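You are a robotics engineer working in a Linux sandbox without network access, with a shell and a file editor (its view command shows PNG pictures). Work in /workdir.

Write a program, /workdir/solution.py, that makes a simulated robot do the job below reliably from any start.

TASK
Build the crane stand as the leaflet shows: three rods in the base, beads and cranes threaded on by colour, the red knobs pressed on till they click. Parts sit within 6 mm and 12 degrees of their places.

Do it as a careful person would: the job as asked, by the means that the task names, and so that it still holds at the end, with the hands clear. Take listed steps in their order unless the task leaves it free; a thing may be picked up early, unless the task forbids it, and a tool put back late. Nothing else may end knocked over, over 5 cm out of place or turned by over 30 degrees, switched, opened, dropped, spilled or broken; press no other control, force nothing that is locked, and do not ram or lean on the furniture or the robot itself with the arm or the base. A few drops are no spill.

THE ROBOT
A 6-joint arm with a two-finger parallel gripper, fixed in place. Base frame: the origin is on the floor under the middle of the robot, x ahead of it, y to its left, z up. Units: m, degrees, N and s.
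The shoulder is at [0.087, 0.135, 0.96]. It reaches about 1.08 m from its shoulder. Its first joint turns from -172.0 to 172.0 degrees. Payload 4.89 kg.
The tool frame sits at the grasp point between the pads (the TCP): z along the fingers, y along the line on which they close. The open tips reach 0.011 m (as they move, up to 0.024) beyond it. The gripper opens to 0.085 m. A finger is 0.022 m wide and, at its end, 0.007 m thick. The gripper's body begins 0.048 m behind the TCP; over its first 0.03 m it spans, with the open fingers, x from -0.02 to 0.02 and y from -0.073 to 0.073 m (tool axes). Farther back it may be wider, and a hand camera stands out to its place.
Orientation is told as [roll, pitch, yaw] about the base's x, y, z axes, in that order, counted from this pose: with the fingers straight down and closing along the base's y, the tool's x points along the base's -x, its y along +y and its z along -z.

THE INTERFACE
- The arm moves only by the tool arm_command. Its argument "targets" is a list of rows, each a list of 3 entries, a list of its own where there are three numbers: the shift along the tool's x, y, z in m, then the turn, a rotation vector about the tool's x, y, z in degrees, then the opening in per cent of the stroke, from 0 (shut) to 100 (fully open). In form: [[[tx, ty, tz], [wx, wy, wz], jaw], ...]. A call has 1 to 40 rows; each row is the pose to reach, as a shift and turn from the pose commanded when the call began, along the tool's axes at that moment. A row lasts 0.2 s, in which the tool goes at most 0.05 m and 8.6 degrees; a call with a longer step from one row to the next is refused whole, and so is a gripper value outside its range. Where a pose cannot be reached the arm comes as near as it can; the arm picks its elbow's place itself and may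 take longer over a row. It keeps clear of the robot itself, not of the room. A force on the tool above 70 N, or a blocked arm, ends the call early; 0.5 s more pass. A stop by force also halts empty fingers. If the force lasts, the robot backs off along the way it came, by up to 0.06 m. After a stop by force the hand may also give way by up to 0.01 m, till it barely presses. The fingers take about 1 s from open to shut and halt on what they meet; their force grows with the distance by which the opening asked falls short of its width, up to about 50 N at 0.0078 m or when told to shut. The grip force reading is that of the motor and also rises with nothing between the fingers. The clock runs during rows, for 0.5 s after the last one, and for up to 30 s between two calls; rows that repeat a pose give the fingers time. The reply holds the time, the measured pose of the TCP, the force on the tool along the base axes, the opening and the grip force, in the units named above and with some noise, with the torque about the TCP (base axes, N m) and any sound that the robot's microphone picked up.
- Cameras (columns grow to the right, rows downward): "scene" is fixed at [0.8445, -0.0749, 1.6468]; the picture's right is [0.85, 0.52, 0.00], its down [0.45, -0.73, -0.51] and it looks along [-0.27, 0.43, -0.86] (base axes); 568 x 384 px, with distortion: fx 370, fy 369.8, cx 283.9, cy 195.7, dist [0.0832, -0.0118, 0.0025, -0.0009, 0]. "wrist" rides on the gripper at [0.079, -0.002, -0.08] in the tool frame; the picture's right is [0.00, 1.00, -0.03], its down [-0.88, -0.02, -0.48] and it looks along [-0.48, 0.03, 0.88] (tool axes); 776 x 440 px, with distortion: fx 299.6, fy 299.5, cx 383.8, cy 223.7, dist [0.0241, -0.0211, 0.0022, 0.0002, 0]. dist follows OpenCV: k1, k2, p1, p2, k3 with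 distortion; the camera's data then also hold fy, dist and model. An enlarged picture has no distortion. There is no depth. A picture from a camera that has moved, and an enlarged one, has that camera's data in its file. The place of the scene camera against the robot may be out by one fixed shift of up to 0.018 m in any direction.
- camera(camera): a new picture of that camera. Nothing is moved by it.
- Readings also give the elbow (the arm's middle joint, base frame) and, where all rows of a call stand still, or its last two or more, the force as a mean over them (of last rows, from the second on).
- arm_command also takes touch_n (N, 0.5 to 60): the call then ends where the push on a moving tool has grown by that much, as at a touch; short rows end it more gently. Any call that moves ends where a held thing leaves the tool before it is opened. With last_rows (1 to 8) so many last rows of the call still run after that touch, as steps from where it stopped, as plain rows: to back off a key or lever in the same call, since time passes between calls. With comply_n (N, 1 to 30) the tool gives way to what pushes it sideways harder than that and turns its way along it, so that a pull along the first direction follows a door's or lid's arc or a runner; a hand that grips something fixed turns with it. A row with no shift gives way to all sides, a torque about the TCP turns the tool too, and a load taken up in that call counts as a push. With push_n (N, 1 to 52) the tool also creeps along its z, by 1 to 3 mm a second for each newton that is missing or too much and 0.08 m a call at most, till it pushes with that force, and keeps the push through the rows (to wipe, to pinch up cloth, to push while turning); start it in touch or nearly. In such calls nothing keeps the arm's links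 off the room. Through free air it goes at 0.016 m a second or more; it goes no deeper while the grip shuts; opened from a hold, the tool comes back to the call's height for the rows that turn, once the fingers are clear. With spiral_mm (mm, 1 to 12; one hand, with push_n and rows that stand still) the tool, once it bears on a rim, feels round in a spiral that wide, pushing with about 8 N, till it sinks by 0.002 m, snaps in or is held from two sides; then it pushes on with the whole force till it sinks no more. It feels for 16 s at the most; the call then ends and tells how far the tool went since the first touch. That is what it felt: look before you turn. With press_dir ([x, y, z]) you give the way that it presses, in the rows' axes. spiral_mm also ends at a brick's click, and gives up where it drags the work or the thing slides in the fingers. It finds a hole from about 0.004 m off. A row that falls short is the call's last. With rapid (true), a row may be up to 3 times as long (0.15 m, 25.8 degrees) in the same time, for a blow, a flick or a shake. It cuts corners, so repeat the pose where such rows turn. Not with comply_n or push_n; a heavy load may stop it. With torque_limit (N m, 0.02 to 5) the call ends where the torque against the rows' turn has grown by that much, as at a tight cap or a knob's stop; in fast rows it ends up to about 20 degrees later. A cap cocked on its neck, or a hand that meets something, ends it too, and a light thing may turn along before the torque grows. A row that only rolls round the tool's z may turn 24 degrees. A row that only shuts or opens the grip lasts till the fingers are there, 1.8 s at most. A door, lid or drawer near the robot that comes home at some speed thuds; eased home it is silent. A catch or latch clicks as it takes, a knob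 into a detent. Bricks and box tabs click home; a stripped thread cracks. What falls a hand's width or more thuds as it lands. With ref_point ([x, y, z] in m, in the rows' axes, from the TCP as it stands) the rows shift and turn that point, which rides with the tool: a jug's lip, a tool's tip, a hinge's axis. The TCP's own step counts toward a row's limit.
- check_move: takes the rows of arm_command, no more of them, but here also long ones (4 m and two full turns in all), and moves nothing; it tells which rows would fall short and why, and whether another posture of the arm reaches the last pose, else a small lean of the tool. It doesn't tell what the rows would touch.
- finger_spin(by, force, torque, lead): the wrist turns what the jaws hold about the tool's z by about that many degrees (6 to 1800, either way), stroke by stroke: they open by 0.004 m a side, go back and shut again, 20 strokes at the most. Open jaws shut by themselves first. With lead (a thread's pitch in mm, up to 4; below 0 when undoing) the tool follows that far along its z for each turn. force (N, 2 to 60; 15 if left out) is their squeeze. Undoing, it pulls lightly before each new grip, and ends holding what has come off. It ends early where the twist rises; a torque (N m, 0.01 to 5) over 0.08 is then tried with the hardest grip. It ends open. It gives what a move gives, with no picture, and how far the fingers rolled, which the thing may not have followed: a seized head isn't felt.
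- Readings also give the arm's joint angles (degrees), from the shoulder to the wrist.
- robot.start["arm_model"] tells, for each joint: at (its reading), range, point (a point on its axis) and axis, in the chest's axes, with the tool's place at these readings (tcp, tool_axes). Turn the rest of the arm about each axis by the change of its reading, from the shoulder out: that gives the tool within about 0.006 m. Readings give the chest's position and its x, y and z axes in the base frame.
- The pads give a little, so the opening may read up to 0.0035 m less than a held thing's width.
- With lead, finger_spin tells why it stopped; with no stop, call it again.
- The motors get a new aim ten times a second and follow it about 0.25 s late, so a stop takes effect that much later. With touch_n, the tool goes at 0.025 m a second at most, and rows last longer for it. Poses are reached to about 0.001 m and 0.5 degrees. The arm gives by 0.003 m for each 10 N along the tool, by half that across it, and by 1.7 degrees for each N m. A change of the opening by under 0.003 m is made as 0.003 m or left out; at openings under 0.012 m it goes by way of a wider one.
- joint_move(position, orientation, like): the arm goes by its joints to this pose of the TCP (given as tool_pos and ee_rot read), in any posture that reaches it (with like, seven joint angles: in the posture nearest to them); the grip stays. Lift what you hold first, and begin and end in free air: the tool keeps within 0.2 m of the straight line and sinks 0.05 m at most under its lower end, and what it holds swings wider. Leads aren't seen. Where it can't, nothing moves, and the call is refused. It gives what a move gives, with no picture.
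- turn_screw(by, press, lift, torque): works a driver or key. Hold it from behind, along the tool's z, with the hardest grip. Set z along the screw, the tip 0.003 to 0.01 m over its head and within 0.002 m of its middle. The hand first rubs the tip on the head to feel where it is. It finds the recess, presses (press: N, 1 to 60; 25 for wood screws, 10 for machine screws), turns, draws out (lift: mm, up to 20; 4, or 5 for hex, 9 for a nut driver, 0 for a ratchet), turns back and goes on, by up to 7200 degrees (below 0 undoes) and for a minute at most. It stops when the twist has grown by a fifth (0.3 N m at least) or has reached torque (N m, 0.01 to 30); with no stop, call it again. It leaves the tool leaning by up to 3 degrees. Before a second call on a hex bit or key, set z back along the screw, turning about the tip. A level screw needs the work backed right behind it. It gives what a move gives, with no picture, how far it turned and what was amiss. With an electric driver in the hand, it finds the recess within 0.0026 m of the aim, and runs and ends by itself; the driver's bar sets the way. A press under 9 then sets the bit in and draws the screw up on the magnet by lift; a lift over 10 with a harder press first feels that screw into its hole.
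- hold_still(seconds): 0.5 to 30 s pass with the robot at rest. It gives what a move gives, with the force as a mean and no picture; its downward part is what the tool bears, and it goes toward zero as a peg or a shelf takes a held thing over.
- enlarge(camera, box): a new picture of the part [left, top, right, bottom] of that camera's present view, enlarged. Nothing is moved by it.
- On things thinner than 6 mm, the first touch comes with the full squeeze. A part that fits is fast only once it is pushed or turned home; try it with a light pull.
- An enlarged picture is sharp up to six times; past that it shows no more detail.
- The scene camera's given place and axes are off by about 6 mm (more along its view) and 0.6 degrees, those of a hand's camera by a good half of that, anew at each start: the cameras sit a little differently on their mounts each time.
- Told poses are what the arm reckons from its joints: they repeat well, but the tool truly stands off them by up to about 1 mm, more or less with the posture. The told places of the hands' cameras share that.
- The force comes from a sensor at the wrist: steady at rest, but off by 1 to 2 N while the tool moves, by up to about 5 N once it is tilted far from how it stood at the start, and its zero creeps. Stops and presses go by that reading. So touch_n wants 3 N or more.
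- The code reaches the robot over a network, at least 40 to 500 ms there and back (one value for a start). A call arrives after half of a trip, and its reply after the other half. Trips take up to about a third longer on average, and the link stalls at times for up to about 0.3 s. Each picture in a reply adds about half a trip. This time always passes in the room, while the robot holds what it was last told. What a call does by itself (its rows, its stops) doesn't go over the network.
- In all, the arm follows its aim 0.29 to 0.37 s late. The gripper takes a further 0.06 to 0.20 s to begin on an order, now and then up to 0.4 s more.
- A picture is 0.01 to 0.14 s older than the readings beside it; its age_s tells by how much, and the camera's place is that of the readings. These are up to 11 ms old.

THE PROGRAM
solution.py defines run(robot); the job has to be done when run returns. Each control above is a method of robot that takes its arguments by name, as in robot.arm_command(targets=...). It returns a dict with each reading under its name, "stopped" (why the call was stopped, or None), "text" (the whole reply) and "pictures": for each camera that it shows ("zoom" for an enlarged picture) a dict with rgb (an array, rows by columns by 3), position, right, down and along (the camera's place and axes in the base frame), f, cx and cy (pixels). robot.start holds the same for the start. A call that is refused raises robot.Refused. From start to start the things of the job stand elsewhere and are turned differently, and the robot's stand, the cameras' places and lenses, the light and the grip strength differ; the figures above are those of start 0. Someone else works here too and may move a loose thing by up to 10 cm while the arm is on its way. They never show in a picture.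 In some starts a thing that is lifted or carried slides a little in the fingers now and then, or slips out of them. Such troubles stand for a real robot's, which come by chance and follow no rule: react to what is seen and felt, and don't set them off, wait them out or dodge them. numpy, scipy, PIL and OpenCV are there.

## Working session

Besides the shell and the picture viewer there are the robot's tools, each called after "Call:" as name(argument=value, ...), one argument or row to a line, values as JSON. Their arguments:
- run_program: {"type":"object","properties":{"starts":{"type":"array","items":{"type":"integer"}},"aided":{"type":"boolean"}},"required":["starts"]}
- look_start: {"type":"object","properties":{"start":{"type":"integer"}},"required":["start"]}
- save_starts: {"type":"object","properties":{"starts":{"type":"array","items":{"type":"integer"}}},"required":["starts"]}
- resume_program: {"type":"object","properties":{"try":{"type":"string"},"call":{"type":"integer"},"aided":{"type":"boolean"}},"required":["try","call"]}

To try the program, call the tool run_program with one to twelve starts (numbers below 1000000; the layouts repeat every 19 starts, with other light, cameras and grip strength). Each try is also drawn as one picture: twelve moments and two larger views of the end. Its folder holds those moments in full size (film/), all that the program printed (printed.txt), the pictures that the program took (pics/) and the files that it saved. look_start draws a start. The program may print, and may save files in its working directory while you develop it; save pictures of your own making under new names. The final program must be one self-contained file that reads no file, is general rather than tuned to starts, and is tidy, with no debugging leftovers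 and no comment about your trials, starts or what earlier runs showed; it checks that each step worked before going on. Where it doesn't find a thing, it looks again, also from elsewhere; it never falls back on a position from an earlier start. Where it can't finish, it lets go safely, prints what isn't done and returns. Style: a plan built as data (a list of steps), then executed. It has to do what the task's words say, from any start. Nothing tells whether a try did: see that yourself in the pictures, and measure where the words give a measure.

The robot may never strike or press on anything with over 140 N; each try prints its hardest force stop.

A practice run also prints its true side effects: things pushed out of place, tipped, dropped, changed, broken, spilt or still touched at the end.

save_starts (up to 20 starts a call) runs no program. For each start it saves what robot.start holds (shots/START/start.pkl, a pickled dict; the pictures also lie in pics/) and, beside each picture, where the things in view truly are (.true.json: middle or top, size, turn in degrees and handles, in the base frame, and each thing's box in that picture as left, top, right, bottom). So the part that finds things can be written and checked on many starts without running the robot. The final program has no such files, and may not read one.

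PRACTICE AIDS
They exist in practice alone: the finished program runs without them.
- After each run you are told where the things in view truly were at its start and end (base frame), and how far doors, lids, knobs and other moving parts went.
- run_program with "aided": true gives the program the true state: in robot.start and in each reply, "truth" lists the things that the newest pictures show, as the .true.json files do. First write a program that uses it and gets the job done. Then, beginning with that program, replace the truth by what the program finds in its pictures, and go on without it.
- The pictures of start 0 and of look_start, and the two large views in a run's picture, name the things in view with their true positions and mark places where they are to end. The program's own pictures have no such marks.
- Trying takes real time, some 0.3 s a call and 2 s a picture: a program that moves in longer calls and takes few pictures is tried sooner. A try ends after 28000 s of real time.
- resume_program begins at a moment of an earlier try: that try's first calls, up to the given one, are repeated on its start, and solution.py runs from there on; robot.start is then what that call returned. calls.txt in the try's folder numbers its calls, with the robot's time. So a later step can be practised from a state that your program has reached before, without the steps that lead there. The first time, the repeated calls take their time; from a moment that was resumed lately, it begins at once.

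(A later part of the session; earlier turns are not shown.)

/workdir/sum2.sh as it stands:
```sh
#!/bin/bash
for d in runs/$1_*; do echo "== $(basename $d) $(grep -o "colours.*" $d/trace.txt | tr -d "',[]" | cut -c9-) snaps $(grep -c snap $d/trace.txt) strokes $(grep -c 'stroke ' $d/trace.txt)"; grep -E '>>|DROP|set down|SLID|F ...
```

Call:
run_program(
  starts=[2036,2037,2038,2039,2040,2041,2042,2043,2044,2045,2046,2047],
)

```text
start 2036: the program ran to its end; ended at 924 s after 456 calls; force stops 0; side effects: none; picture: runs/040_start2036/film.png
truly, at the start (base frame, m): slate crane base middle [0.595, 0.5, 0.748], turned -41.0 degrees; brass rod middle [0.852, 0.355, 0.813], turned 28.0 degrees; white paper bead middle [0.732, 0.285, 0.755], turned -152.0 degrees; small red crane middle [0.395, 0.801, 0.766], turned 35.0 degrees; white paper bead middle [0.76, 0.35, 0.747], turned -159.0 degrees; small blue crane middle [0.315, 0.745, 0.766], turned 35.0 degrees; brass rod middle [0.887, 0.307, 0.813], turned -81.0 degrees; white paper bead middle [0.807, 0.251, 0.755], turned 11.0 degrees; small yellow crane middle [0.382, 0.651, 0.766], turned 35.0 degrees; white paper bead middle [0.722, 0.222, 0.755], turned 116.0 degrees; small purple crane middle [0.461, 0.707, 0.766], turned 35.0 degrees; brass rod middle [0.961, 0.288, 0.813], turned 165.0 degrees; white paper bead middle [0.89, 0.154, 0.755], turned -33.0 degrees; small orange crane middle [0.261, 0.634, 0.766], turned 121.0 degrees; white paper bead middle [0.841, 0.237, 0.755], turned -22.0 degrees; small green crane middle [0.2, 0.677, 0.766], turned -61.0 degrees
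truly, at the end (base frame, m): slate crane base middle [0.595, 0.5, 0.748], turned -41.0 degrees; white paper bead middle [0.681, 0.426, 0.774], turned -136.0 degrees; small red crane middle [0.51, 0.573, 0.81], turned -44.0 degrees; white paper bead middle [0.596, 0.5, 0.774], turned -147.0 degrees; small blue crane middle [0.51, 0.573, 0.865], turned -41.0 degrees; white paper bead middle [0.51, 0.573, 0.829], turned 45.0 degrees; small yellow crane middle [0.595, 0.5, 0.81], turned -41.0 degrees; white paper bead middle [0.596, 0.5, 0.829], turned 141.0 degrees; small purple crane middle [0.595, 0.499, 0.865], turned -43.0 degrees; white paper bead middle [0.51, 0.574, 0.774], turned 25.0 degrees; small orange crane middle [0.682, 0.426, 0.81], turned -40.0 degrees; white paper bead middle [0.681, 0.426, 0.829], turned -23.0 degrees; small green crane middle [0.681, 0.426, 0.865], turned -40.0 degrees; red end knob middle [0.681, 0.426, 0.885], turned 124.0 degrees; red end knob middle [0.595, 0.5, 0.885], turned 62.0 degrees; red end knob middle [0.51, 0.573, 0.885], turned -146.0 degrees
The crane stand is built.

start 2037: the program ran to its end; ended at 895 s after 467 calls; force stops 0; side effects: none; picture: runs/040_start2037/film.png
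truly, at the start (base frame, m): slate crane base middle [0.24, 0.646, 0.764], turned 54.0 degrees; brass rod middle [0.524, 0.763, 0.83], turned -84.0 degrees; white paper bead middle [0.461, 0.56, 0.77], turned 24.0 degrees; small red crane middle [-0.086, 0.769, 0.782], turned 85.0 degrees; white paper bead middle [0.488, 0.674, 0.77], turned -41.0 degrees; small purple crane middle [0.03, 0.758, 0.782], turned 85.0 degrees; brass rod middle [0.578, 0.743, 0.83], turned -144.0 degrees; white paper bead middle [0.571, 0.596, 0.77], turned -154.0 degrees; small yellow crane middle [0.021, 0.659, 0.782], turned 85.0 degrees; white paper bead middle [0.544, 0.602, 0.77], turned 81.0 degrees; small blue crane middle [-0.096, 0.67, 0.782], turned 85.0 degrees; brass rod middle [0.63, 0.706, 0.83], turned -90.0 degrees; white paper bead middle [0.519, 0.536, 0.77], turned -148.0 degrees; small green crane middle [-0.192, 0.529, 0.775], turned 122.0 degrees; white paper bead middle [0.646, 0.59, 0.77], turned -26.0 degrees; small orange crane middle [0.011, 0.56, 0.782], turned 85.0 degrees
truly, at the end (base frame, m): slate crane base middle [0.241, 0.647, 0.764], turned 54.0 degrees; white paper bead middle [0.173, 0.553, 0.79], turned 19.0 degrees; small red crane middle [0.174, 0.553, 0.827], turned 54.0 degrees; white paper bead middle [0.307, 0.741, 0.847], turned -38.0 degrees; small purple crane middle [0.174, 0.553, 0.883], turned 55.0 degrees; white paper bead middle [0.241, 0.647, 0.847], turned -138.0 degrees; small yellow crane middle [0.241, 0.647, 0.827], turned 55.0 degrees; small blue crane middle [0.241, 0.647, 0.883], turned 25.0 degrees; brass rod middle [0.308, 0.74, 0.83], turned -75.0 degrees; white paper bead middle [0.24, 0.647, 0.79], turned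 -155.0 degrees; small green crane middle [0.308, 0.74, 0.827], turned 56.0 degrees; white paper bead middle [0.308, 0.741, 0.79], turned 7.0 degrees; small orange crane middle [0.175, 0.749, 0.776], turned -109.0 degrees; red end knob middle [0.174, 0.553, 0.903], turned 163.0 degrees; red end knob middle [0.375, 0.463, 0.76], turned 70.0 degrees; red end knob middle [0.241, 0.647, 0.903], turned -56.0 degrees
Stopped: the right rod is not to be seen. Not done: put the knob (right); press the knob (right); straighten t

start 2038: the program ran to its end; ended at 1117 s after 452 calls; force stops 0; side effects: none; picture: runs/040_start2038/film.png
truly, at the start (base frame, m): slate crane base middle [0.54, 0.425, 0.745], turned -74.0 degrees; brass rod middle [0.769, 0.387, 0.811], turned -21.0 degrees; white paper bead middle [0.786, 0.315, 0.752], turned 82.0 degrees; small red crane middle [0.336, 0.779, 0.763], turned 45.0 degrees; white paper bead middle [0.718, 0.373, 0.752], turned -53.0 degrees; small green crane middle [0.134, 0.653, 0.763], turned 48.0 degrees; brass rod middle [0.818, 0.36, 0.811], turned 59.0 degrees; white paper bead middle [0.744, 0.222, 0.752], turned -66.0 degrees; small yellow crane middle [0.349, 0.625, 0.763], turned 45.0 degrees; white paper bead middle [0.792, 0.144, 0.752], turned -161.0 degrees; small orange crane middle [0.278, 0.554, 0.763], turned 45.0 degrees; brass rod middle [0.86, 0.357, 0.811], turned -95.0 degrees; white paper bead middle [0.695, 0.266, 0.752], turned -84.0 degrees; small purple crane middle [0.42, 0.696, 0.763], turned 45.0 degrees; white paper bead middle [0.89, 0.295, 0.752], turned -140.0 degrees; small blue crane middle [0.265, 0.708, 0.763], turned 45.0 degrees
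truly, at the end (base frame, m): slate crane base middle [0.54, 0.425, 0.745], turned -74.0 degrees; white paper bead middle [0.54, 0.424, 0.828], turned 53.0 degrees; small red crane middle [0.509, 0.536, 0.808], turned -75.0 degrees; white paper bead middle [0.509, 0.536, 0.828], turned -23.0 degrees; small green crane middle [0.509, 0.536, 0.865], turned -74.0 degrees; white paper bead middle [0.573, 0.313, 0.828], turned -127.0 degrees; small yellow crane middle [0.541, 0.424, 0.808], turned -75.0 degrees; white paper bead middle [0.509, 0.536, 0.771], turned -114.0 degrees; small orange crane middle [0.541, 0.425, 0.865], turned -74.0 degrees; white paper bead middle [0.541, 0.425, 0.771], turned -72.0 degrees; small purple crane middle [0.572, 0.313, 0.808], turned -75.0 degrees; white paper bead middle [0.573, 0.313, 0.771], turned -149.0 degrees; small blue crane middle [0.572, 0.313, 0.865], turned -74.0 degrees; red end knob middle [0.54, 0.425, 0.885], turned 108.0 degrees; red end knob middle [0.509, 0.536, 0.886], turned -71.0 degrees; red end knob middle [0.572, 0.313, 0.885], turned -11.0 degrees
The crane stand is built.

start 2039: the program ran to its end; ended at 987 s after 483 calls; force stops 0; side effects: none; picture: runs/040_start2039/film.png
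truly, at the start (base frame, m): slate crane base middle [0.616, 0.486, 0.761], turned -23.0 degrees; brass rod middle [0.886, 0.489, 0.828], turned -7.0 degrees; white paper bead middle [0.856, 0.193, 0.768], turned -177.0 degrees; small red crane middle [0.527, 0.858, 0.771], turned 117.0 degrees; white paper bead middle [0.808, 0.409, 0.768], turned 87.0 degrees; small blue crane middle [0.329, 0.759, 0.779], turned 49.0 degrees; brass rod middle [0.925, 0.417, 0.828], turned 109.0 degrees; white paper bead middle [0.845, 0.315, 0.768], turned 27.0 degrees; small yellow crane middle [0.42, 0.681, 0.779], turned 49.0 degrees; white paper bead middle [0.865, 0.384, 0.768], turned 67.0 degrees; small orange crane middle [0.354, 0.604, 0.779], turned 49.0 degrees; brass rod middle [0.949, 0.413, 0.828], turned 84.0 degrees; white paper bead middle [0.939, 0.263, 0.768], turned 22.0 degrees; small purple crane middle [0.486, 0.758, 0.779], turned 49.0 degrees; white paper bead middle [0.813, 0.214, 0.768], turned -113.0 degrees; small green crane middle [0.205, 0.707, 0.779], turned -63.0 degrees
truly, at the end (base frame, m): slate crane base middle [0.616, 0.486, 0.761], turned -23.0 degrees; white paper bead middle [0.616, 0.487, 0.788], turned -144.0 degrees; small red crane middle [0.508, 0.533, 0.825], turned -23.0 degrees; white paper bead middle [0.617, 0.487, 0.845], turned -19.0 degrees; small blue crane middle [0.507, 0.533, 0.882], turned -23.0 degrees; white paper bead middle [0.508, 0.533, 0.788], turned 51.0 degrees; small yellow crane middle [0.616, 0.487, 0.825], turned -23.0 degrees; white paper bead middle [0.508, 0.532, 0.845], turned 157.0 degrees; small orange crane middle [0.616, 0.487, 0.882], turned -23.0 degrees; white paper bead middle [0.724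, 0.441, 0.845], turned 38.0 degrees; small purple crane middle [0.724, 0.44, 0.825], turned -22.0 degrees; white paper bead middle [0.724, 0.44, 0.788], turned -78.0 degrees; small green crane middle [0.724, 0.44, 0.882], turned -22.0 degrees; red end knob middle [0.616, 0.486, 0.902], turned -91.0 degrees; red end knob middle [0.724, 0.441, 0.902], turned -39.0 degrees; red end knob middle [0.508, 0.533, 0.902], turned -8.0 degrees
The crane stand is built.

start 2040: the program ran to its end; ended at 866 s after 453 calls; force stops 0; side effects: none; picture: runs/040_start2040/film.png
truly, at the start (base frame, m): slate crane base middle [0.521, 0.347, 0.748], turned -135.0 degrees; brass rod middle [0.839, 0.204, 0.814], turned 60.0 degrees; white paper bead middle [0.672, 0.143, 0.747], turned 89.0 degrees; small red crane middle [0.455, 0.74, 0.758], turned -179.0 degrees; white paper bead middle [0.746, -0.037, 0.755], turned 53.0 degrees; small blue crane middle [0.325, 0.581, 0.766], turned 45.0 degrees; brass rod middle [0.852, 0.174, 0.814], turned -116.0 degrees; white paper bead middle [0.757, 0.038, 0.755], turned 176.0 degrees; small yellow crane middle [0.406, 0.498, 0.766], turned 45.0 degrees; white paper bead middle [0.812, 0.127, 0.755], turned -26.0 degrees; small orange crane middle [0.336, 0.429, 0.766], turned 45.0 degrees; brass rod middle [0.904, 0.172, 0.814], turned -45.0 degrees; white paper bead middle [0.89, 0.06, 0.755], turned 9.0 degrees; small purple crane middle [0.477, 0.568, 0.766], turned 45.0 degrees; white paper bead middle [0.887, 0.097, 0.755], turned 21.0 degrees; small green crane middle [0.255, 0.512, 0.766], turned 45.0 degrees
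truly, at the end (base frame, m): slate crane base middle [0.521, 0.347, 0.748], turned -135.0 degrees; white paper bead middle [0.441, 0.267, 0.774], turned 89.0 degrees; small red crane middle [0.441, 0.267, 0.811], turned 45.0 degrees; white paper bead middle [0.521, 0.348, 0.774], turned 94.0 degrees; small blue crane middle [0.441, 0.267, 0.867], turned 45.0 degrees; white paper bead middle [0.603, 0.428, 0.774], turned -178.0 degrees; small yellow crane middle [0.521, 0.347, 0.811], turned 49.0 degrees; white paper bead middle [0.44, 0.267, 0.83], turned 19.0 degrees; small orange crane middle [0.522, 0.348, 0.867], turned 42.0 degrees; white paper bead middle [0.522, 0.348, 0.83], turned 85.0 degrees; small purple crane middle [0.602, 0.428, 0.811], turned 45.0 degrees; white paper bead middle [0.603, 0.428, 0.83], turned 20.0 degrees; small green crane middle [0.602, 0.428, 0.867], turned 45.0 degrees; red end knob middle [0.441, 0.267, 0.886], turned -68.0 degrees; red end knob middle [0.521, 0.347, 0.886], turned -161.0 degrees; red end knob middle [0.602, 0.428, 0.886], turned 89.0 degrees
The crane stand is built.

start 2041: the program ran to its end; ended at 853 s after 452 calls; force stops 0; side effects: none; picture: runs/040_start2041/film.png
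truly, at the start (base frame, m): slate crane base middle [0.583, 0.466, 0.757], turned -39.0 degrees; brass rod middle [0.823, 0.335, 0.821], turned -83.0 degrees; white paper bead middle [0.746, 0.243, 0.764], turned -69.0 degrees; small red crane middle [0.391, 0.788, 0.774], turned 49.0 degrees; white paper bead middle [0.714, 0.209, 0.764], turned -103.0 degrees; small green crane middle [0.181, 0.67, 0.767], turned 120.0 degrees; brass rod middle [0.852, 0.302, 0.821], turned -34.0 degrees; white paper bead middle [0.82, 0.165, 0.764], turned -75.0 degrees; small yellow crane middle [0.414, 0.642, 0.774], turned 49.0 degrees; white paper bead middle [0.785, 0.299, 0.764], turned -171.0 degrees; small blue crane middle [0.329, 0.715, 0.774], turned 49.0 degrees; brass rod middle [0.905, 0.292, 0.821], turned -27.0 degrees; white paper bead middle [0.871, 0.158, 0.764], turned 27.0 degrees; small orange crane middle [0.352, 0.569, 0.774], turned 49.0 degrees; white paper bead middle [0.851, 0.228, 0.764], turned 48.0 degrees; small purple crane middle [0.477, 0.715, 0.774], turned 49.0 degrees
truly, at the end (base frame, m): slate crane base middle [0.583, 0.466, 0.757], turned -39.0 degrees; white paper bead middle [0.583, 0.466, 0.837], turned -91.0 degrees; small red crane middle [0.497, 0.536, 0.818], turned -39.0 degrees; white paper bead middle [0.669, 0.397, 0.782], turned -116.0 degrees; small green crane middle [0.497, 0.537, 0.872], turned -39.0 degrees; white paper bead middle [0.583, 0.467, 0.782], turned -41.0 degrees; small yellow crane middle [0.583, 0.465, 0.818], turned -42.0 degrees; white paper bead middle [0.496, 0.536, 0.837], turned 174.0 degrees; small blue crane middle [0.583, 0.467, 0.872], turned -39.0 degrees; white paper bead middle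 [0.497, 0.536, 0.782], turned 57.0 degrees; small orange crane middle [0.669, 0.397, 0.818], turned -39.0 degrees; white paper bead middle [0.669, 0.396, 0.837], turned 150.0 degrees; small purple crane middle [0.669, 0.397, 0.872], turned -40.0 degrees; red end knob middle [0.669, 0.397, 0.891], turned -159.0 degrees; red end knob middle [0.496, 0.536, 0.891], turned 7.0 degrees; red end knob middle [0.583, 0.466, 0.892], turned -113.0 degrees
The crane stand is built.

start 2042: the program ran to its end; ended at 786 s after 433 calls; force stops 0; side effects: none; picture: runs/040_start2042/film.png
truly, at the start (base frame, m): slate crane base middle [0.644, 0.416, 0.745], turned -169.0 degrees; brass rod middle [0.891, 0.308, 0.811], turned 21.0 degrees; white paper bead middle [0.762, 0.191, 0.752], turned 69.0 degrees; small red crane middle [0.46, 0.769, 0.763], turned 35.0 degrees; white paper bead middle [0.835, 0.29, 0.752], turned -39.0 degrees; small blue crane middle [0.379, 0.712, 0.763], turned 35.0 degrees; brass rod middle [0.941, 0.286, 0.811], turned 172.0 degrees; white paper bead middle [0.824, 0.05, 0.752], turned -109.0 degrees; small yellow crane middle [0.445, 0.616, 0.763], turned 35.0 degrees; white paper bead middle [0.885, 0.278, 0.752], turned -29.0 degrees; small orange crane middle [0.363, 0.56, 0.763], turned 35.0 degrees; brass rod middle [0.991, 0.215, 0.811], turned 92.0 degrees; white paper bead middle [0.874, 0.068, 0.752], turned 154.0 degrees; small green crane middle [0.297, 0.656, 0.763], turned 35.0 degrees; white paper bead middle [0.915, 0.199, 0.752], turned 132.0 degrees; small purple crane middle [0.527, 0.673, 0.763], turned 35.0 degrees
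truly, at the end (base frame, m): slate crane base middle [0.644, 0.416, 0.745], turned -169.0 degrees; white paper bead middle [0.644, 0.417, 0.771], turned 57.0 degrees; small red crane middle [0.531, 0.394, 0.808], turned 11.0 degrees; white paper bead middle [0.531, 0.394, 0.771], turned -29.0 degrees; small blue crane middle [0.531, 0.394, 0.864], turned 10.0 degrees; white paper bead middle [0.532, 0.395, 0.828], turned -82.0 degrees; small yellow crane middle [0.644, 0.416, 0.808], turned 10.0 degrees; white paper bead middle [0.757, 0.438, 0.828], turned -75.0 degrees; small orange crane middle [0.644, 0.415, 0.864], turned 12.0 degrees; white paper bead middle [0.756, 0.438, 0.771], turned 167.0 degrees; small green crane middle [0.757, 0.439, 0.808], turned 11.0 degrees; white paper bead middle [0.645, 0.416, 0.828], turned 177.0 degrees; small purple crane middle [0.757, 0.438, 0.864], turned 11.0 degrees; red end knob middle [0.644, 0.416, 0.884], turned -142.0 degrees; red end knob middle [0.757, 0.438, 0.884], turned -37.0 degrees; red end knob middle [0.531, 0.394, 0.884], turned 146.0 degrees
The crane stand is built.

start 2043: the program ran to its end; ended at 838 s after 440 calls; force stops 0; side effects: none; picture: runs/040_start2043/film.png
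truly, at the start (base frame, m): slate crane base middle [0.634, 0.502, 0.747], turned -76.0 degrees; brass rod middle [0.906, 0.363, 0.811], turned 158.0 degrees; white paper bead middle [0.769, 0.332, 0.746], turned -17.0 degrees; small red crane middle [0.482, 0.818, 0.765], turned 37.0 degrees; white paper bead middle [0.822, 0.183, 0.754], turned 96.0 degrees; small green crane middle [0.246, 0.713, 0.757], turned -52.0 degrees; brass rod middle [0.94, 0.323, 0.811], turned 100.0 degrees; white paper bead middle [0.804, 0.242, 0.754], turned -70.0 degrees; small yellow crane middle [0.473, 0.67, 0.765], turned 37.0 degrees; white paper bead middle [0.878, 0.18, 0.754], turned 146.0 degrees; small blue crane middle [0.406, 0.76, 0.765], turned 37.0 degrees; brass rod middle [0.979, 0.285, 0.811], turned 6.0 degrees; white paper bead middle [0.887, 0.279, 0.754], turned 113.0 degrees; small orange crane middle [0.327, 0.6, 0.757], turned 176.0 degrees; white paper bead middle [0.776, 0.123, 0.754], turned -173.0 degrees; small purple crane middle [0.55, 0.728, 0.765], turned 37.0 degrees
truly, at the end (base frame, m): slate crane base middle [0.634, 0.502, 0.747], turned -76.0 degrees; white paper bead middle [0.607, 0.609, 0.773], turned 14.0 degrees; small red crane middle [0.606, 0.609, 0.808], turned -76.0 degrees; white paper bead middle [0.662, 0.394, 0.773], turned 129.0 degrees; small green crane middle [0.607, 0.609, 0.862], turned -75.0 degrees; white paper bead middle [0.634, 0.502, 0.827], turned 8.0 degrees; small yellow crane middle [0.634, 0.502, 0.808], turned -75.0 degrees; white paper bead middle [0.661, 0.395, 0.827], turned 147.0 degrees; small blue crane middle [0.634, 0.502, 0.862], turned -76.0 degrees; white paper bead middle [0.606, 0.609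, 0.827], turned 99.0 degrees; small orange crane middle [0.662, 0.395, 0.808], turned -76.0 degrees; white paper bead middle [0.634, 0.502, 0.773], turned -141.0 degrees; small purple crane middle [0.662, 0.395, 0.862], turned -79.0 degrees; red end knob middle [0.606, 0.609, 0.881], turned -27.0 degrees; red end knob middle [0.661, 0.395, 0.881], turned 144.0 degrees; red end knob middle [0.634, 0.502, 0.881], turned 41.0 degrees
The crane stand is built.

start 2044: the program ran to its end; ended at 857 s after 445 calls; force stops 0; side effects: none; picture: runs/040_start2044/film.png
truly, at the start (base frame, m): slate crane base middle [0.618, 0.525, 0.747], turned -152.0 degrees; brass rod middle [0.888, 0.376, 0.811], turned 13.0 degrees; white paper bead middle [0.787, 0.246, 0.754], turned -155.0 degrees; small red crane middle [0.451, 0.78, 0.765], turned 43.0 degrees; white paper bead middle [0.852, 0.322, 0.754], turned 136.0 degrees; small purple crane middle [0.538, 0.861, 0.757], turned 68.0 degrees; brass rod middle [0.931, 0.344, 0.811], turned -75.0 degrees; white paper bead middle [0.699, 0.248, 0.754], turned 95.0 degrees; small yellow crane middle [0.459, 0.633, 0.765], turned 43.0 degrees; white paper bead middle [0.83, 0.277, 0.754], turned -14.0 degrees; small orange crane middle [0.389, 0.567, 0.765], turned 43.0 degrees; brass rod middle [0.964, 0.262, 0.811], turned 101.0 degrees; white paper bead middle [0.903, 0.17, 0.754], turned 121.0 degrees; small blue crane middle [0.382, 0.714, 0.765], turned 43.0 degrees; white paper bead middle [0.951, 0.288, 0.754], turned -151.0 degrees; small green crane middle [0.312, 0.649, 0.765], turned 43.0 degrees
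truly, at the end (base frame, m): slate crane base middle [0.618, 0.525, 0.747], turned -152.0 degrees; white paper bead middle [0.618, 0.525, 0.827], turned -139.0 degrees; small red crane middle [0.521, 0.473, 0.808], turned 27.0 degrees; white paper bead middle [0.521, 0.473, 0.773], turned 115.0 degrees; small purple crane middle [0.521, 0.473, 0.862], turned 28.0 degrees; white paper bead middle [0.521, 0.473, 0.827], turned 95.0 degrees; small yellow crane middle [0.618, 0.525, 0.808], turned 29.0 degrees; white paper bead middle [0.715, 0.578, 0.773], turned 24.0 degrees; small orange crane middle [0.618, 0.525, 0.862], turned 30.0 degrees; brass rod middle [0.715, 0.578, 0.811], turned 115.0 degrees; white paper bead middle [0.619, 0.525, 0.773], turned 131.0 degrees; small blue crane middle [0.715, 0.577, 0.808], turned 29.0 degrees; white paper bead middle [0.715, 0.578, 0.827], turned -106.0 degrees; small green crane middle [0.714, 0.577, 0.862], turned 30.0 degrees; red end knob middle [0.715, 0.578, 0.882], turned 3.0 degrees; red end knob middle [0.521, 0.473, 0.881], turned 42.0 degrees
The crane stand is built.

start 2045: the program ran to its end; ended at 1205 s after 415 calls; force stops 0; side effects: none; picture: runs/040_start2045/film.png
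truly, at the start (base frame, m): slate crane base middle [0.595, 0.428, 0.761], turned -85.0 degrees; brass rod middle [0.869, 0.307, 0.829], turned -115.0 degrees; white paper bead middle [0.678, 0.212, 0.768], turned 37.0 degrees; small red crane middle [0.466, 0.849, 0.771], turned -93.0 degrees; white paper bead middle [0.822, 0.264, 0.768], turned 157.0 degrees; small blue crane middle [0.324, 0.694, 0.779], turned 45.0 degrees; brass rod middle [0.895, 0.276, 0.829], turned 109.0 degrees; white paper bead middle [0.752, 0.178, 0.768], turned 155.0 degrees; small yellow crane middle [0.408, 0.609, 0.779], turned 45.0 degrees; white paper bead middle [0.784, 0.207, 0.768], turned -130.0 degrees; small orange crane middle [0.336, 0.537, 0.779], turned 45.0 degrees; brass rod middle [0.924, 0.216, 0.829], turned 178.0 degrees; white paper bead middle [0.786, 0.11, 0.768], turned 136.0 degrees; small purple crane middle [0.48, 0.681, 0.779], turned 45.0 degrees; white paper bead middle [0.711, 0.111, 0.768], turned -21.0 degrees; small green crane middle [0.165, 0.693, 0.773], turned -166.0 degrees
truly, at the end (base frame, m): slate crane base middle [0.595, 0.428, 0.761], turned -85.0 degrees; brass rod middle [0.585, 0.545, 0.829], turned -100.0 degrees; white paper bead middle [0.678, 0.212, 0.768], turned 37.0 degrees; small red crane middle [0.537, 0.92, 0.774], turned -53.0 degrees; white paper bead middle [0.606, 0.31, 0.788], turned -168.0 degrees; small blue crane middle [0.324, 0.694, 0.779], turned 45.0 degrees; brass rod middle [0.595, 0.427, 0.829], turned 133.0 degrees; white paper bead middle [0.595, 0.428, 0.788], turned 168.0 degrees; small yellow crane middle [0.408, 0.609, 0.779], turned 45.0 degrees; white paper bead middle [0.784, 0.207, 0.768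], turned -130.0 degrees; small orange crane middle [0.336, 0.537, 0.779], turned 45.0 degrees; brass rod middle [0.605, 0.31, 0.829], turned -168.0 degrees; white paper bead middle [0.786, 0.11, 0.768], turned 136.0 degrees; small purple crane middle [0.48, 0.681, 0.779], turned 45.0 degrees; white paper bead middle [0.586, 0.545, 0.788], turned 11.0 degrees; small green crane middle [0.165, 0.693, 0.773], turned -166.0 degrees
Stopped: gave up on: put the red crane (left). Not done: put the red crane (left); put the yellow crane (middl

start 2046: the program ran to its end; ended at 917 s after 469 calls; force stops 0; side effects: none; picture: runs/040_start2046/film.png
truly, at the start (base frame, m): slate crane base middle [0.569, 0.34, 0.757], turned 23.0 degrees; brass rod middle [0.789, 0.161, 0.821], turned 117.0 degrees; white paper bead middle [0.701, 0.02, 0.763], turned 89.0 degrees; small red crane middle [0.436, 0.641, 0.774], turned 39.0 degrees; white paper bead middle [0.755, 0.157, 0.763], turned -130.0 degrees; small green crane middle [0.285, 0.52, 0.774], turned 39.0 degrees; brass rod middle [0.821, 0.156, 0.821], turned 79.0 degrees; white paper bead middle [0.769, -0.11, 0.763], turned 78.0 degrees; small yellow crane middle [0.432, 0.492, 0.774], turned 39.0 degrees; white paper bead middle [0.753, -0.046, 0.763], turned -77.0 degrees; small orange crane middle [0.356, 0.431, 0.774], turned 39.0 degrees; brass rod middle [0.872, 0.092, 0.821], turned 10.0 degrees; white paper bead middle [0.795, -0.068, 0.763], turned -166.0 degrees; small purple crane middle [0.507, 0.552, 0.774], turned 39.0 degrees; white paper bead middle [0.842, -0.037, 0.763], turned 176.0 degrees; small blue crane middle [0.36, 0.581, 0.774], turned 39.0 degrees
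truly, at the end (base frame, m): slate crane base middle [0.569, 0.34, 0.757], turned 23.0 degrees; white paper bead middle [0.673, 0.385, 0.838], turned 124.0 degrees; small red crane middle [0.465, 0.295, 0.818], turned 24.0 degrees; white paper bead middle [0.672, 0.385, 0.782], turned -128.0 degrees; small green crane middle [0.466, 0.295, 0.873], turned 25.0 degrees; white paper bead middle [0.569, 0.34, 0.838], turned 109.0 degrees; small yellow crane middle [0.569, 0.34, 0.818], turned 23.0 degrees; white paper bead middle [0.466, 0.296, 0.782], turned -57.0 degrees; small orange crane middle [0.569, 0.34, 0.873], turned 25.0 degrees; white paper bead middle [0.569, 0.339, 0.782], turned -167.0 degrees; small purple crane middle [0.671, 0.384, 0.818], turned 22.0 degrees; white paper bead middle [0.467, 0.295, 0.838], turned -153.0 degrees; small blue crane middle [0.671, 0.384, 0.873], turned 23.0 degrees; red end knob middle [0.569, 0.34, 0.892], turned -53.0 degrees; red end knob middle [0.672, 0.385, 0.892], turned 92.0 degrees; red end knob middle [0.466, 0.295, 0.892], turned 110.0 degrees
The crane stand is built.

start 2047: the program ran to its end; ended at 1561 s after 686 calls; force stops 0; side effects: none; picture: runs/040_start2047/film.png
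truly, at the start (base frame, m): slate crane base middle [0.659, 0.363, 0.761], turned 107.0 degrees; brass rod middle [0.883, 0.31, 0.825], turned -178.0 degrees; white paper bead middle [0.788, 0.09, 0.768], turned -9.0 degrees; small red crane middle [0.529, 0.812, 0.771], turned 43.0 degrees; white paper bead middle [0.828, 0.241, 0.768], turned 118.0 degrees; small green crane middle [0.316, 0.574, 0.779], turned 46.0 degrees; brass rod middle [0.933, 0.283, 0.825], turned 15.0 degrees; white paper bead middle [0.863, 0.159, 0.768], turned 12.0 degrees; small yellow crane middle [0.466, 0.565, 0.779], turned 46.0 degrees; white paper bead middle [0.879, 0.201, 0.768], turned -150.0 degrees; small orange crane middle [0.399, 0.496, 0.779], turned 46.0 degrees; brass rod middle [0.98, 0.233, 0.825], turned 78.0 degrees; white paper bead middle [0.806, 0.204, 0.768], turned -137.0 degrees; small blue crane middle [0.383, 0.644, 0.779], turned 46.0 degrees; white paper bead middle [0.966, 0.162, 0.768], turned -77.0 degrees; small purple crane middle [0.614, 0.745, 0.771], turned 152.0 degrees
truly, at the end (base frame, m): slate crane base middle [0.66, 0.363, 0.761], turned 107.0 degrees; white paper bead middle [0.627, 0.47, 0.842], turned -84.0 degrees; small red crane middle [0.627, 0.471, 0.822], turned -72.0 degrees; white paper bead middle [0.692, 0.256, 0.787], turned -5.0 degrees; small green crane middle [0.627, 0.471, 0.877], turned -75.0 degrees; white paper bead middle [0.627, 0.47, 0.787], turned 38.0 degrees; small yellow crane middle [0.66, 0.363, 0.822], turned -74.0 degrees; white paper bead middle [0.692, 0.256, 0.842], turned -150.0 degrees; small orange crane middle [0.659, 0.362, 0.877], turned -69.0 degrees; white paper bead middle [0.66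, 0.363, 0.842], turned 5.0 degrees; small blue crane middle [0.692, 0.256, 0.822], turned -72.0 degrees; white paper bead middle [0.66, 0.363, 0.787], turned -147.0 degrees; small purple crane middle [0.692, 0.256, 0.877], turned -69.0 degrees; red end knob middle [0.692, 0.256, 0.896], turned 126.0 degrees; red end knob middle [0.627, 0.47, 0.896], turned -34.0 degrees; red end knob middle [0.659, 0.363, 0.896], turned 98.0 degrees
The crane stand is built.
```

```bash
cd /workdir && ./sum2.sh 040
```

```text
== 040_start2036 red yellow orange blue purple green snaps 3 strokes 2
[81 51s] load SLID rod 0 [ 2 -0 -11] [-0 -1 0. ]
[301 103s] load SLID blue crane 0 [-0 0. -4] [ 0. -0 -22]
== 040_start2037 red yellow green purple blue orange snaps 2 strokes 0
[204 96s] load SLID green crane 0 [ 0. -0 -1] [ 0 0. -1]
[462 140s] >> Stopped: the right rod is not to be seen. Not done: put the knob (right); press the knob (right)
[466 140s] set down knob [374 462 759] lean 8 height -0
== 040_start2038 red yellow purple green orange blue snaps 3 strokes 0
[83 63s] >> put the rod (right): it slipped out of the fingers
== 040_start2039 red yellow purple blue orange green snaps 3 strokes 1
[80 59s] >> put the rod (right): it is not where it was seen
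[197 99s] >> put the yellow crane (middle): it slipped out of the fingers
== 040_start2040 red yellow purple blue orange green snaps 3 strokes 1
[361 128s] load SLID knob 0 [ 0 -0. -9] [-0. 0 -0. ]
== 040_start2041 red yellow orange green blue purple snaps 3 strokes 1
[49 39s] load SLID rod 0 [ -0 -0 -17] [-0 0 0. ]
== 040_start2042 red yellow green blue orange purple snaps 3 strokes 0
== 040_start2043 red yellow orange green blue purple snaps 3 strokes 0
== 040_start2044 red yellow blue purple orange green snaps 3 strokes 1
== 040_start2045 red yellow purple blue orange green snaps 0 strokes 0
[165 83s] >> put the red crane (left): it is not where it was seen
[169 89s] >> shove red crane [-510 -34 -10] lean 41 by [62 18 0. ]
[182 96s] >> put the red crane (left): it had to be pushed into the open
[186 100s] >> shove red crane [-502 -28 -9] lean 42 by [64 9 0. ]
[199 114s] >> put the red crane (left): it had to be pushed into the open
[203 119s] >> shove red crane [-503 -27 -10 ] lean 42 by [64 9 0. ]
[214 123s] >> put the red crane (left): it had to be pushed into the open
[218 129s] >> shove red crane [-503 -27 -9 ] lean 42 by [64 9 0. ]
[231 134s] >> put the red crane (left): it had to be pushed into the open
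[235 141s] >> shove red crane [-502 -28 -9] lean 42 by [64 9 0. ]
[248 147s] >> put the red crane (left): it had to be pushed into the open
[252 152s] >> shove red crane [-502 -27 -10] lean 42 by [64 9 0. ]
[265 158s] >> put the red crane (left): it had to be pushed into the open
[269 164s] >> shove red crane [-503 -28 -10] lean 42 by [64 9 0. ]
[282 170s] >> put the red crane (left): it had to be pushed into the open
[286 175s] >> shove red crane [-502 -27 -10] lean 42 by [64 9 0. ]
[299 189s] >> put the red crane (left): it had to be pushed into the open
[303 194s] >> shove red crane [-502 -27 -10] lean 42 by [64 9 0. ]
[314 198s] >> put the red crane (left): it had to be pushed into the open
[318 204s] >> shove red crane [-503 -28 -9] lean 42 by [64 9 0. ]
[331 210s] >> put the red crane (left): it had to be pushed into the open
[335 215s] >> shove red crane [-502 -28 -9] lean 42 by [64 9 0. ]
[348 221s] >> put the red crane (left): it had to be pushed into the open
[352 227s] >> shove red crane [-502 -27 -10] lean 42 by [64 9 0. ]
[365 232s] >> put the red crane (left): it had to be pushed into the open
[369 238s] >> shove red crane [-503 -28 -10] lean 42 by [64 9 0. ]
[382 244s] >> put the red crane (left): it had to be pushed into the open
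[386 249s] >> shove red crane [-503 -27 -10] lean 42 by [64 9 0. ]
[399 255s] >> put the red crane (left): it had to be pushed into the open
[403 260s] >> shove red crane [-502 -28 -9 ] lean 42 by [64 9 0. ]
[414 264s] >> put the red crane (left): it had to be pushed into the open
[414 264s] >> Stopped: gave up on: put the red crane (left). Not done: put the red crane (left); put the yello
== 040_start2046 red yellow purple green orange blue snaps 3 strokes 1
[382 116s] >> put the knob (middle): it slipped out of the fingers
== 040_start2047 red yellow blue green orange purple snaps 3 strokes 11
[131 104s] >> put the bead (middle): it is not where it was seen
[403 169s] bore True FLIP
[416 178s] >> put the knob (left): it slipped out of the fingers
[432 184s] bore True FLIP
   x3
[648 237s] >> straighten the cranes: the cranes are still askew
```

```bash
cd /workdir && cat src/j_job.py
```

```text
# ---------------------------------------------------------------- the job

TOUCH_N, LEAST_PRESS_N, MOST_PRESS_N = 5.0, 12.0, 62.0
STRAIGHT, STRAIGHT_ENOUGH = 5.0, 9.0
ATTEMPTS = 16
POST_NAMES = ("left", "middle", "right")
# Where a part is tried, one look after the other (mm, along and across the pads).
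FEELERS = [(0, 0)] * 3 + [(2.5, 0), (-2.5, 0), (0, 2.5), (0, -2.5), (4.5, 0), (-4.5, 0)]


@dataclass(frozen=True)
class Step:
    action: str
    part: str
    post: int = None

    def __str__(self):
        where = "" if self.post is None else f" ({POST_NAMES[self.post]})"
        return f"{self.action} the {self.part}{where}"


def make_plan(colours):
    """The leaflet's steps: rods, beads, lower cranes, beads, upper cranes, knobs."""
    def layer(parts):
        return [Step("put", part, post) for post, part in enumerate(parts)]

    cranes, straighten = [f"{colour} crane" for colour in colours], Step("straighten", "cranes")
    knobs = [Step(action, "knob", post) for post in range(3) for action in ("put", "press")]
    return [*layer(["rod"] * 3), *layer(["bead"] * 3), *layer(cranes[:3]), *layer(["bead"] * 3),
            straighten, *layer(cranes[3:]), *knobs, straighten]


class Builder:
    """Carries out the steps of the plan."""

    def __init__(self, pilot):
        self.pilot, self.bench, self.arm = pilot, pilot.bench, pilot.arm
        self.scout, self.planner = Scout(pilot), Planner(pilot)
        self.load = None
        self.attempt = self.clicks_before = 0
        self.doubts = []

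    def do(self, step):
        action = {"put": self.put, "press": self.press, "straighten": self.straighten}[step.action]
        for self.attempt in range(ATTEMPTS):
            try:
                return action(step)
            except Setback as setback:
                print(f"{step}: {setback}")
        raise CannotFinish(f"gave up on: {step}")

    def put(self, step):
        sort, post = self.bench.sorts[step.part], step.post
        try:
            if self.load is None:
                grasp = self.approach(sort, post)
                self.take(grasp)
                self.lift(grasp, post)
                if grasp.aside is not None:
                    self.set_down(grasp.aside)
                    raise Setback("it had to be set down for a better grip")
            views = self.insert(post).views[:1]
            self.let_go(self.bench.entry(post)[2])
        except Slipped:
            self.load, views = None, []
            if norm((self.arm.at[:3, 3] - self.bench.entry(post))[:2]) > 0.04:
                self.scout.search_for([sort], self.arm.at[:3, 3], 7)
                raise
        self.confirm(sort, post, views)

    def choose(self, sort, post):
        """The handiest part of this sort and, if it stands upright, a grasp for it.
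        A part that has strayed comes first."""
        scout = self.scout
        if not any(part.sure for part in scout.known(sort)):
            scout.search_for([sort], self.arm.at[:3, 3], 18)
        if not scout.known(sort):
            raise CannotFinish(f"no {sort.name} is to be seen")
        ranks = {part: (not part.sure, not self.bench.has_strayed(part)) for part in scout.known(sort)}
        grasps = {part: self.planner.grasp(part, post) if part.upright else None
                  for part in ranks if ranks[part] == min(ranks.values())}
        return min(grasps.items(), key=lambda option: option[1].cost if option[1] else np.inf)

    def approach(self, sort, post):
        """Goes to a part, measures it from close by and settles on a grasp."""
        part, grasp = self.choose(sort, post)
        self.scout.sight_cranes_near(part)
        for _ in range(2):
            self.measure(part, grasp)
            planned, grasp = grasp, self.planner.grasp(part, post)
            if grasp is None or self.planner.keeps_failing(part):
                self.shove(part)
            if grasp is None:
                raise Setback("the hand cannot get at it")
            if (not (planned and part.upright)
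                    or norm(turn_vector(planned.entry[:3, :3].T @ grasp.entry[:3, :3])) < 35):
                break
        return grasp

    def measure(self, part, grasp):
        bench, pilot, scout, sort = self.bench, self.pilot, self.scout, part.sort
        self.arm.set_gap(grasp.opening if grasp else WIDE_OPEN)
        views = grasp and pilot.viewpoints(grasp.entry, grasp.opening, focus(part))
        if views:
            pictures = scout.pictures_from(views, focus(part), CLOSE_FIELD[sort.kind])
        else:
            size = max(0.125, 1.4 * sort.length)
            views = pilot.lookouts(part.middle, size + 0.1, (0, 25, -25)[self.attempt % 3],
                                   low=bench.cranes_near(part, 0.065))
            if sort.kind == "rod":
                views.append(pilot.lookout(part.middle, size + 0.1, 0, 42))
            pictures = scout.pictures_from(views, part.middle, size)
        fit = measure_part(part, pictures, bench.screens(), bench.props()) if len(pictures) > 1 else None
        if fit:
            part.place = fit.place
        elif not part.sure or not scout.was_lost(part):
            self.lose_sight_of(part, "it is not where it was seen")
        if sort.kind == "knob":
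            scout.sight_bore(part, pictures)

    def shove(self, part):
        """Pushes a part that cannot be taken where it lies, if there is room for that."""
        arm, shove = self.arm, self.planner.shove(part)
        if shove is None:
            return
        self.planner.tried.append(shove.hand)
        arm.set_gap(0)
        self.pilot.go(shove.entry)
        is_rod = part.sort.kind == "rod"
        if (arm.follow(straight(arm.aim, shove.start, 3 * MM), touch_n=TOUCH_N)
                or is_rod and self.feel(-12 * MM * UP, MM)):
            arm.fly([shifted(arm.aim, MM * UP)])
        start = arm.aim
        if (start - shove.start)[2, 3] < 3 * MM:
            to_foot = part.place[:3, 3] - apply(start, finger_reach(0) * UP)
            for way in heading(bearing(part.place[:3, 2]) + np.array([90, 0])) if is_rod else ():
                self.feel(np.clip(to_foot @ way, -7 * MM, 7 * MM) * way, 1.5 * MM)
            self.feel((shove.end - shove.start)[:3, 3], 2.5 * MM)
            arm.follow(straight(arm.aim, shifted(start, MM * UP), 6 * MM))
        arm.fly(straight(arm.aim, shove.entry, 8 * MM))
        self.lose_sight_of(part, "it had to be pushed into the open")

    def feel(self, way, step):
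        """Moves slowly by this much at the most; True at a touch."""
        arm = self.arm
        return arm.follow(straight(arm.aim, shifted(arm.aim, way), step), touch_n=TOUCH_N)

    def lose_sight_of(self, part, why):
        self.bench.loose.remove(part)
        self.scout.lost.append(part)
        self.scout.search_for([part.sort], part.middle, 3)
        raise Setback(why)

    def take(self, grasp):
        arm, part, sort, grip = self.arm, grasp.part, grasp.part.sort, grasp.grip
        self.planner.tried.append(grip.hand)
        arm.set_gap(grasp.opening)
        self.pilot.go(grasp.entry)
        nearly = shifted(grip.hand, 4 * MM * unit((grasp.entry - grip.hand)[:3, 3]))
        if arm.follow(straight(arm.aim, nearly, 4 * MM) + straight(nearly, grip.hand, 1.4 * MM),
                      touch_n=TOUCH_N):
            if norm((arm.at - grip.hand)[:3, 3]) > max(grip.slack, 2.5 * MM):
                arm.fly(straight(arm.aim, grasp.entry, 0.01))
                raise Setback("the fingers met something")
            arm.fly([shifted(arm.aim, 0.5 * MM * UP)])
        squeeze = self.bench.mm(GRIPS[sort.kind][2])
        if not any(arm.close_on(size - squeeze) for size in [sort.length] * grip.skewed + [sort.width]):
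            arm.set_gap(grasp.opening)
            arm.fly(straight(arm.aim, grasp.entry, 0.01))
            self.lose_sight_of(part, "the fingers missed it")
        self.planner.tried.clear()
        self.bench.loose.remove(part)
        self.load = Part(sort, grip.held(arm.at))

    def lift(self, grasp, post):
        """Parts that can roll are carried low over the table; the others leave the way the hand came."""
        arm, rolls = self.arm, self.load.sort.kind in ("bead", "knob")
        poses = self.pilot.low_way(post, self.load) if rolls and grasp.aside is None else []
        if not poses:
            freed = shifted(arm.aim, (18 if grasp.part.upright else 4) * MM * UP)
            poses = (straight(arm.aim, freed, 5 * MM) + straight(freed, grasp.entry, 0.01)
                     + straight(grasp.entry, shifted(grasp.entry, LIFT * UP), 0.01))
        arm.fly(poses)
        self.check_grip()

    def stance(self, post):
        stance = self.planner.stance(self.load, post)
        if stance is None:
            self.set_down()
            raise Setback("it cannot be brought there in this grip")
        return stance

    def insert(self, post):
        """Brings the held part down into its hole or onto its rod."""
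        for feeler in FEELERS:
            self.find_post(post)
            self.scout.sight_load(self.load)
            stance, self.clicks_before = self.stance(post), self.arm.clicks
            if self.lower(stance, post, feeler):
                return stance
        self.set_down()
        raise Setback("it would not go on")

    def find_post(self, post):
        """Measures where the held part goes in: from close by, else from farther off."""
        scout, kind = self.scout, self.load.sort.kind
        for swerve in (None, None, 0, 25, -25):
            target = self.bench.entry(post) - (0 if kind == "rod" else 0.012) * UP
            views = (self.stance(post).views if swerve is None
                     else self.pilot.lookouts(target, 0.25 + self.load.sort.length, swerve))
            pictures = scout.pictures_from(views, target, 0.11 if kind == "knob" else 0.06, self.load)
            self.check_grip()
            if len(pictures) > 1 and scout.sight_post(post, pictures):
                return
            scout.find_base_again(self.load)
        raise CannotFinish(f"the {POST_NAMES[post]} {'hole' if kind == 'rod' else 'rod'} is not to be seen")

    def check_grip(self):
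        if not self.arm.holds():
            raise Slipped("it is no longer in the fingers")

    def lower(self, stance, post, feeler):
        """Whether the part went down as far as it should."""
        arm, bench, sort = self.arm, self.bench, self.load.sort
        entry, seat = bench.entry(post), bench.seat(sort, post)
        depth, hover = (entry - seat)[2] - stance.drop, HOVER * (2 if sort.kind == "rod" else 1)
        last = depth + (1.5 if sort.kind in ("rod", "knob") else -0.5) * MM
        across = stance.hand[:3, 1]
        aside = np.dot(feeler, [np.cross(across, UP), across]) * MM

        def hand_at(sunk):
            return shifted(stance.hand, entry + aside + sunk * (unit(seat - entry) if sunk > 0 else -UP))

        self.pilot.go(hand_at(-hover), self.load)
        marks = [-hover, -4 * MM, 4 * MM, max(last - 4 * MM, 5 * MM), last]
        arm.follow([hand for a, b, step in zip(marks, marks[1:], (4, 1.5, 5, 1.5))
                    for hand in straight(hand_at(a), hand_at(b), step * MM)], touch_n=TOUCH_N)
        self.check_grip()
        sunk = entry[2] - (arm.at @ self.load.place)[2, 3]
        if sunk > min(depth - 3.5 * MM, 12 * MM):
            return True
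        if sort.kind == "rod" and abs(sunk) > 1.5 * MM:
            self.scout.note_touch(self.load, sunk)
        arm.fly(straight(arm.aim, hand_at(min(sunk, 0) - hover), 6 * MM))
        return False

    def let_go(self, height):
        """Opens the fingers and lifts them to above the part and above a height."""
        arm, load = self.arm, self.load
        height = max(height, apply(arm.at @ load.place, load.sort.skin)[:, 2].max())
        self.load = None
        arm.set_gap(max(load.sort.width, arm.gap) + 8 * MM)
        rise = height + HOVER + 6 * MM - apply(arm.aim, finger_reach(load.sort.width) * UP)[2]
        arm.fly(arm.kinematics.glide(arm.aim, shifted(arm.aim, rise * UP), 0.012))

    def set_down(self, hand=None):
        """Puts the held part on a clearing or, if there is none, on what lies below it."""
        arm, load = self.arm, self.load
        hand = self.planner.setdown(load, arm.aim) if hand is None else hand
        if hand is not None:
            self.pilot.go(shifted(hand, 0.025 * UP), load)
        fall = Part(load.sort, arm.aim @ load.place).lowest - self.bench.table + 4 * MM
        self.feel(-fall * UP, 2 * MM)
        self.bench.loose.append(Part(load.sort, arm.at @ load.place))
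        self.let_go(self.bench.table)

    def confirm(self, sort, post, views):
        """Checks that the part sits in its place: from close by, else from the front."""
        bench, scout = self.bench, self.scout
        part = Part(sort, pose(bench.seat(sort, post), bench.base[:3, :3]))
        if (scout.sees_in_place(part, scout.pictures_from(views, focus(part), CLOSE_FIELD[sort.kind]))
                or any(scout.sees_in_place(part, scout.view_posts([post], sides, elevation)[0])
                       for sides, elevation in (((-20, 20), 45), ((40, -40), 30)))):
            bench.stacks[post].append(part)
            return
        scout.search_for([sort], part.middle, 5)
        raise Setback("it is not seen in its place")

    def press(self, step):
        """Pushes the knob down with the shut fingertips until it has clicked."""
        arm, hand = self.arm, self.planner.press(self.bench.stacks[step.post][-1])
        if hand is None:
            raise CannotFinish("the hand cannot get at the knob")
        arm.set_gap(0)
        self.pilot.go(shifted(hand, HOVER * UP))
        arm.follow(straight(arm.aim, shifted(hand, 3 * MM * UP), 4 * MM))
        unloaded, push = arm.force[2], 0.0
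        while (push < (LEAST_PRESS_N if arm.clicks > self.clicks_before else MOST_PRESS_N)
               and (hand - arm.at)[2, 3] < 9 * MM):
            goal = shifted(arm.aim, (hand - arm.at)[:3, 3] * (0.8, 0.8, 0) - 2.5 * MM * UP)
            if arm.follow(straight(arm.aim, goal, 1.3 * MM) + [goal] * 2):
                break
            push = abs(arm.force[2] - unloaded)
        arm.follow(straight(arm.aim, hand, 3 * MM))
        arm.fly(straight(arm.aim, shifted(hand, 0.03 * UP), 8 * MM))
        if arm.clicks > self.clicks_before:
            return
        if push < LEAST_PRESS_N:
            self.scout.find_base_again()
        if push < MOST_PRESS_N or self.attempt == 0:
            raise Setback("no click was heard")
        self.doubts.append(f"no click was heard from the {POST_NAMES[step.post]} knob")

    def straighten(self, step):
        """Pushes round every crane that has turned on its rod, until all are seen straight."""
        pushed = []
        for _ in range(8):
            turns = self.scout.sight_cranes(elevation=(40, 50, 30)[self.attempt % 3])
            crane, angle = max(turns.items(), key=lambda item: abs(item[1]))
            if abs(angle) < (STRAIGHT if self.attempt < 2 else STRAIGHT_ENOUGH):
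                return
            farther = 3 * np.sign(angle) * min(pushed.count((crane, angle > 0)), 3)
            pushed.append((crane, angle > 0))
            poses = self.planner.stroke(crane, angle + farther)
            if poses is None:
                raise Setback(f"the hand cannot get at the {crane.sort.name}")
            self.arm.set_gap(0)
            self.pilot.go(poses[0])
            if self.arm.follow(poses, touch_n=TOUCH_N):
                self.arm.back_off()
        raise Setback(f"the {step.part} are still askew")


def run(robot):
    arm = Arm(robot)
    eye = Eye(robot, arm)
    builder, to_do = None, ["everything"]
    try:
        bench, overview = survey(arm, eye, robot.start["pictures"]["scene"])
        builder = Builder(Pilot(arm, eye, bench))
        to_do = make_plan(builder.scout.read_colours())
        builder.scout.take_stock(overview)
        while to_do:
            builder.do(to_do[0])
            to_do.pop(0)
        print(", but ".join(["The crane stand is built"] + builder.doubts) + ".")
    except Exception as trouble:
        print(f"Stopped: {trouble}. Not done: {'; '.join(map(str, to_do))}.")
        with suppress(Setback, robot.Refused):
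            if builder and builder.load:
                builder.set_down()
            arm.back_off()
```

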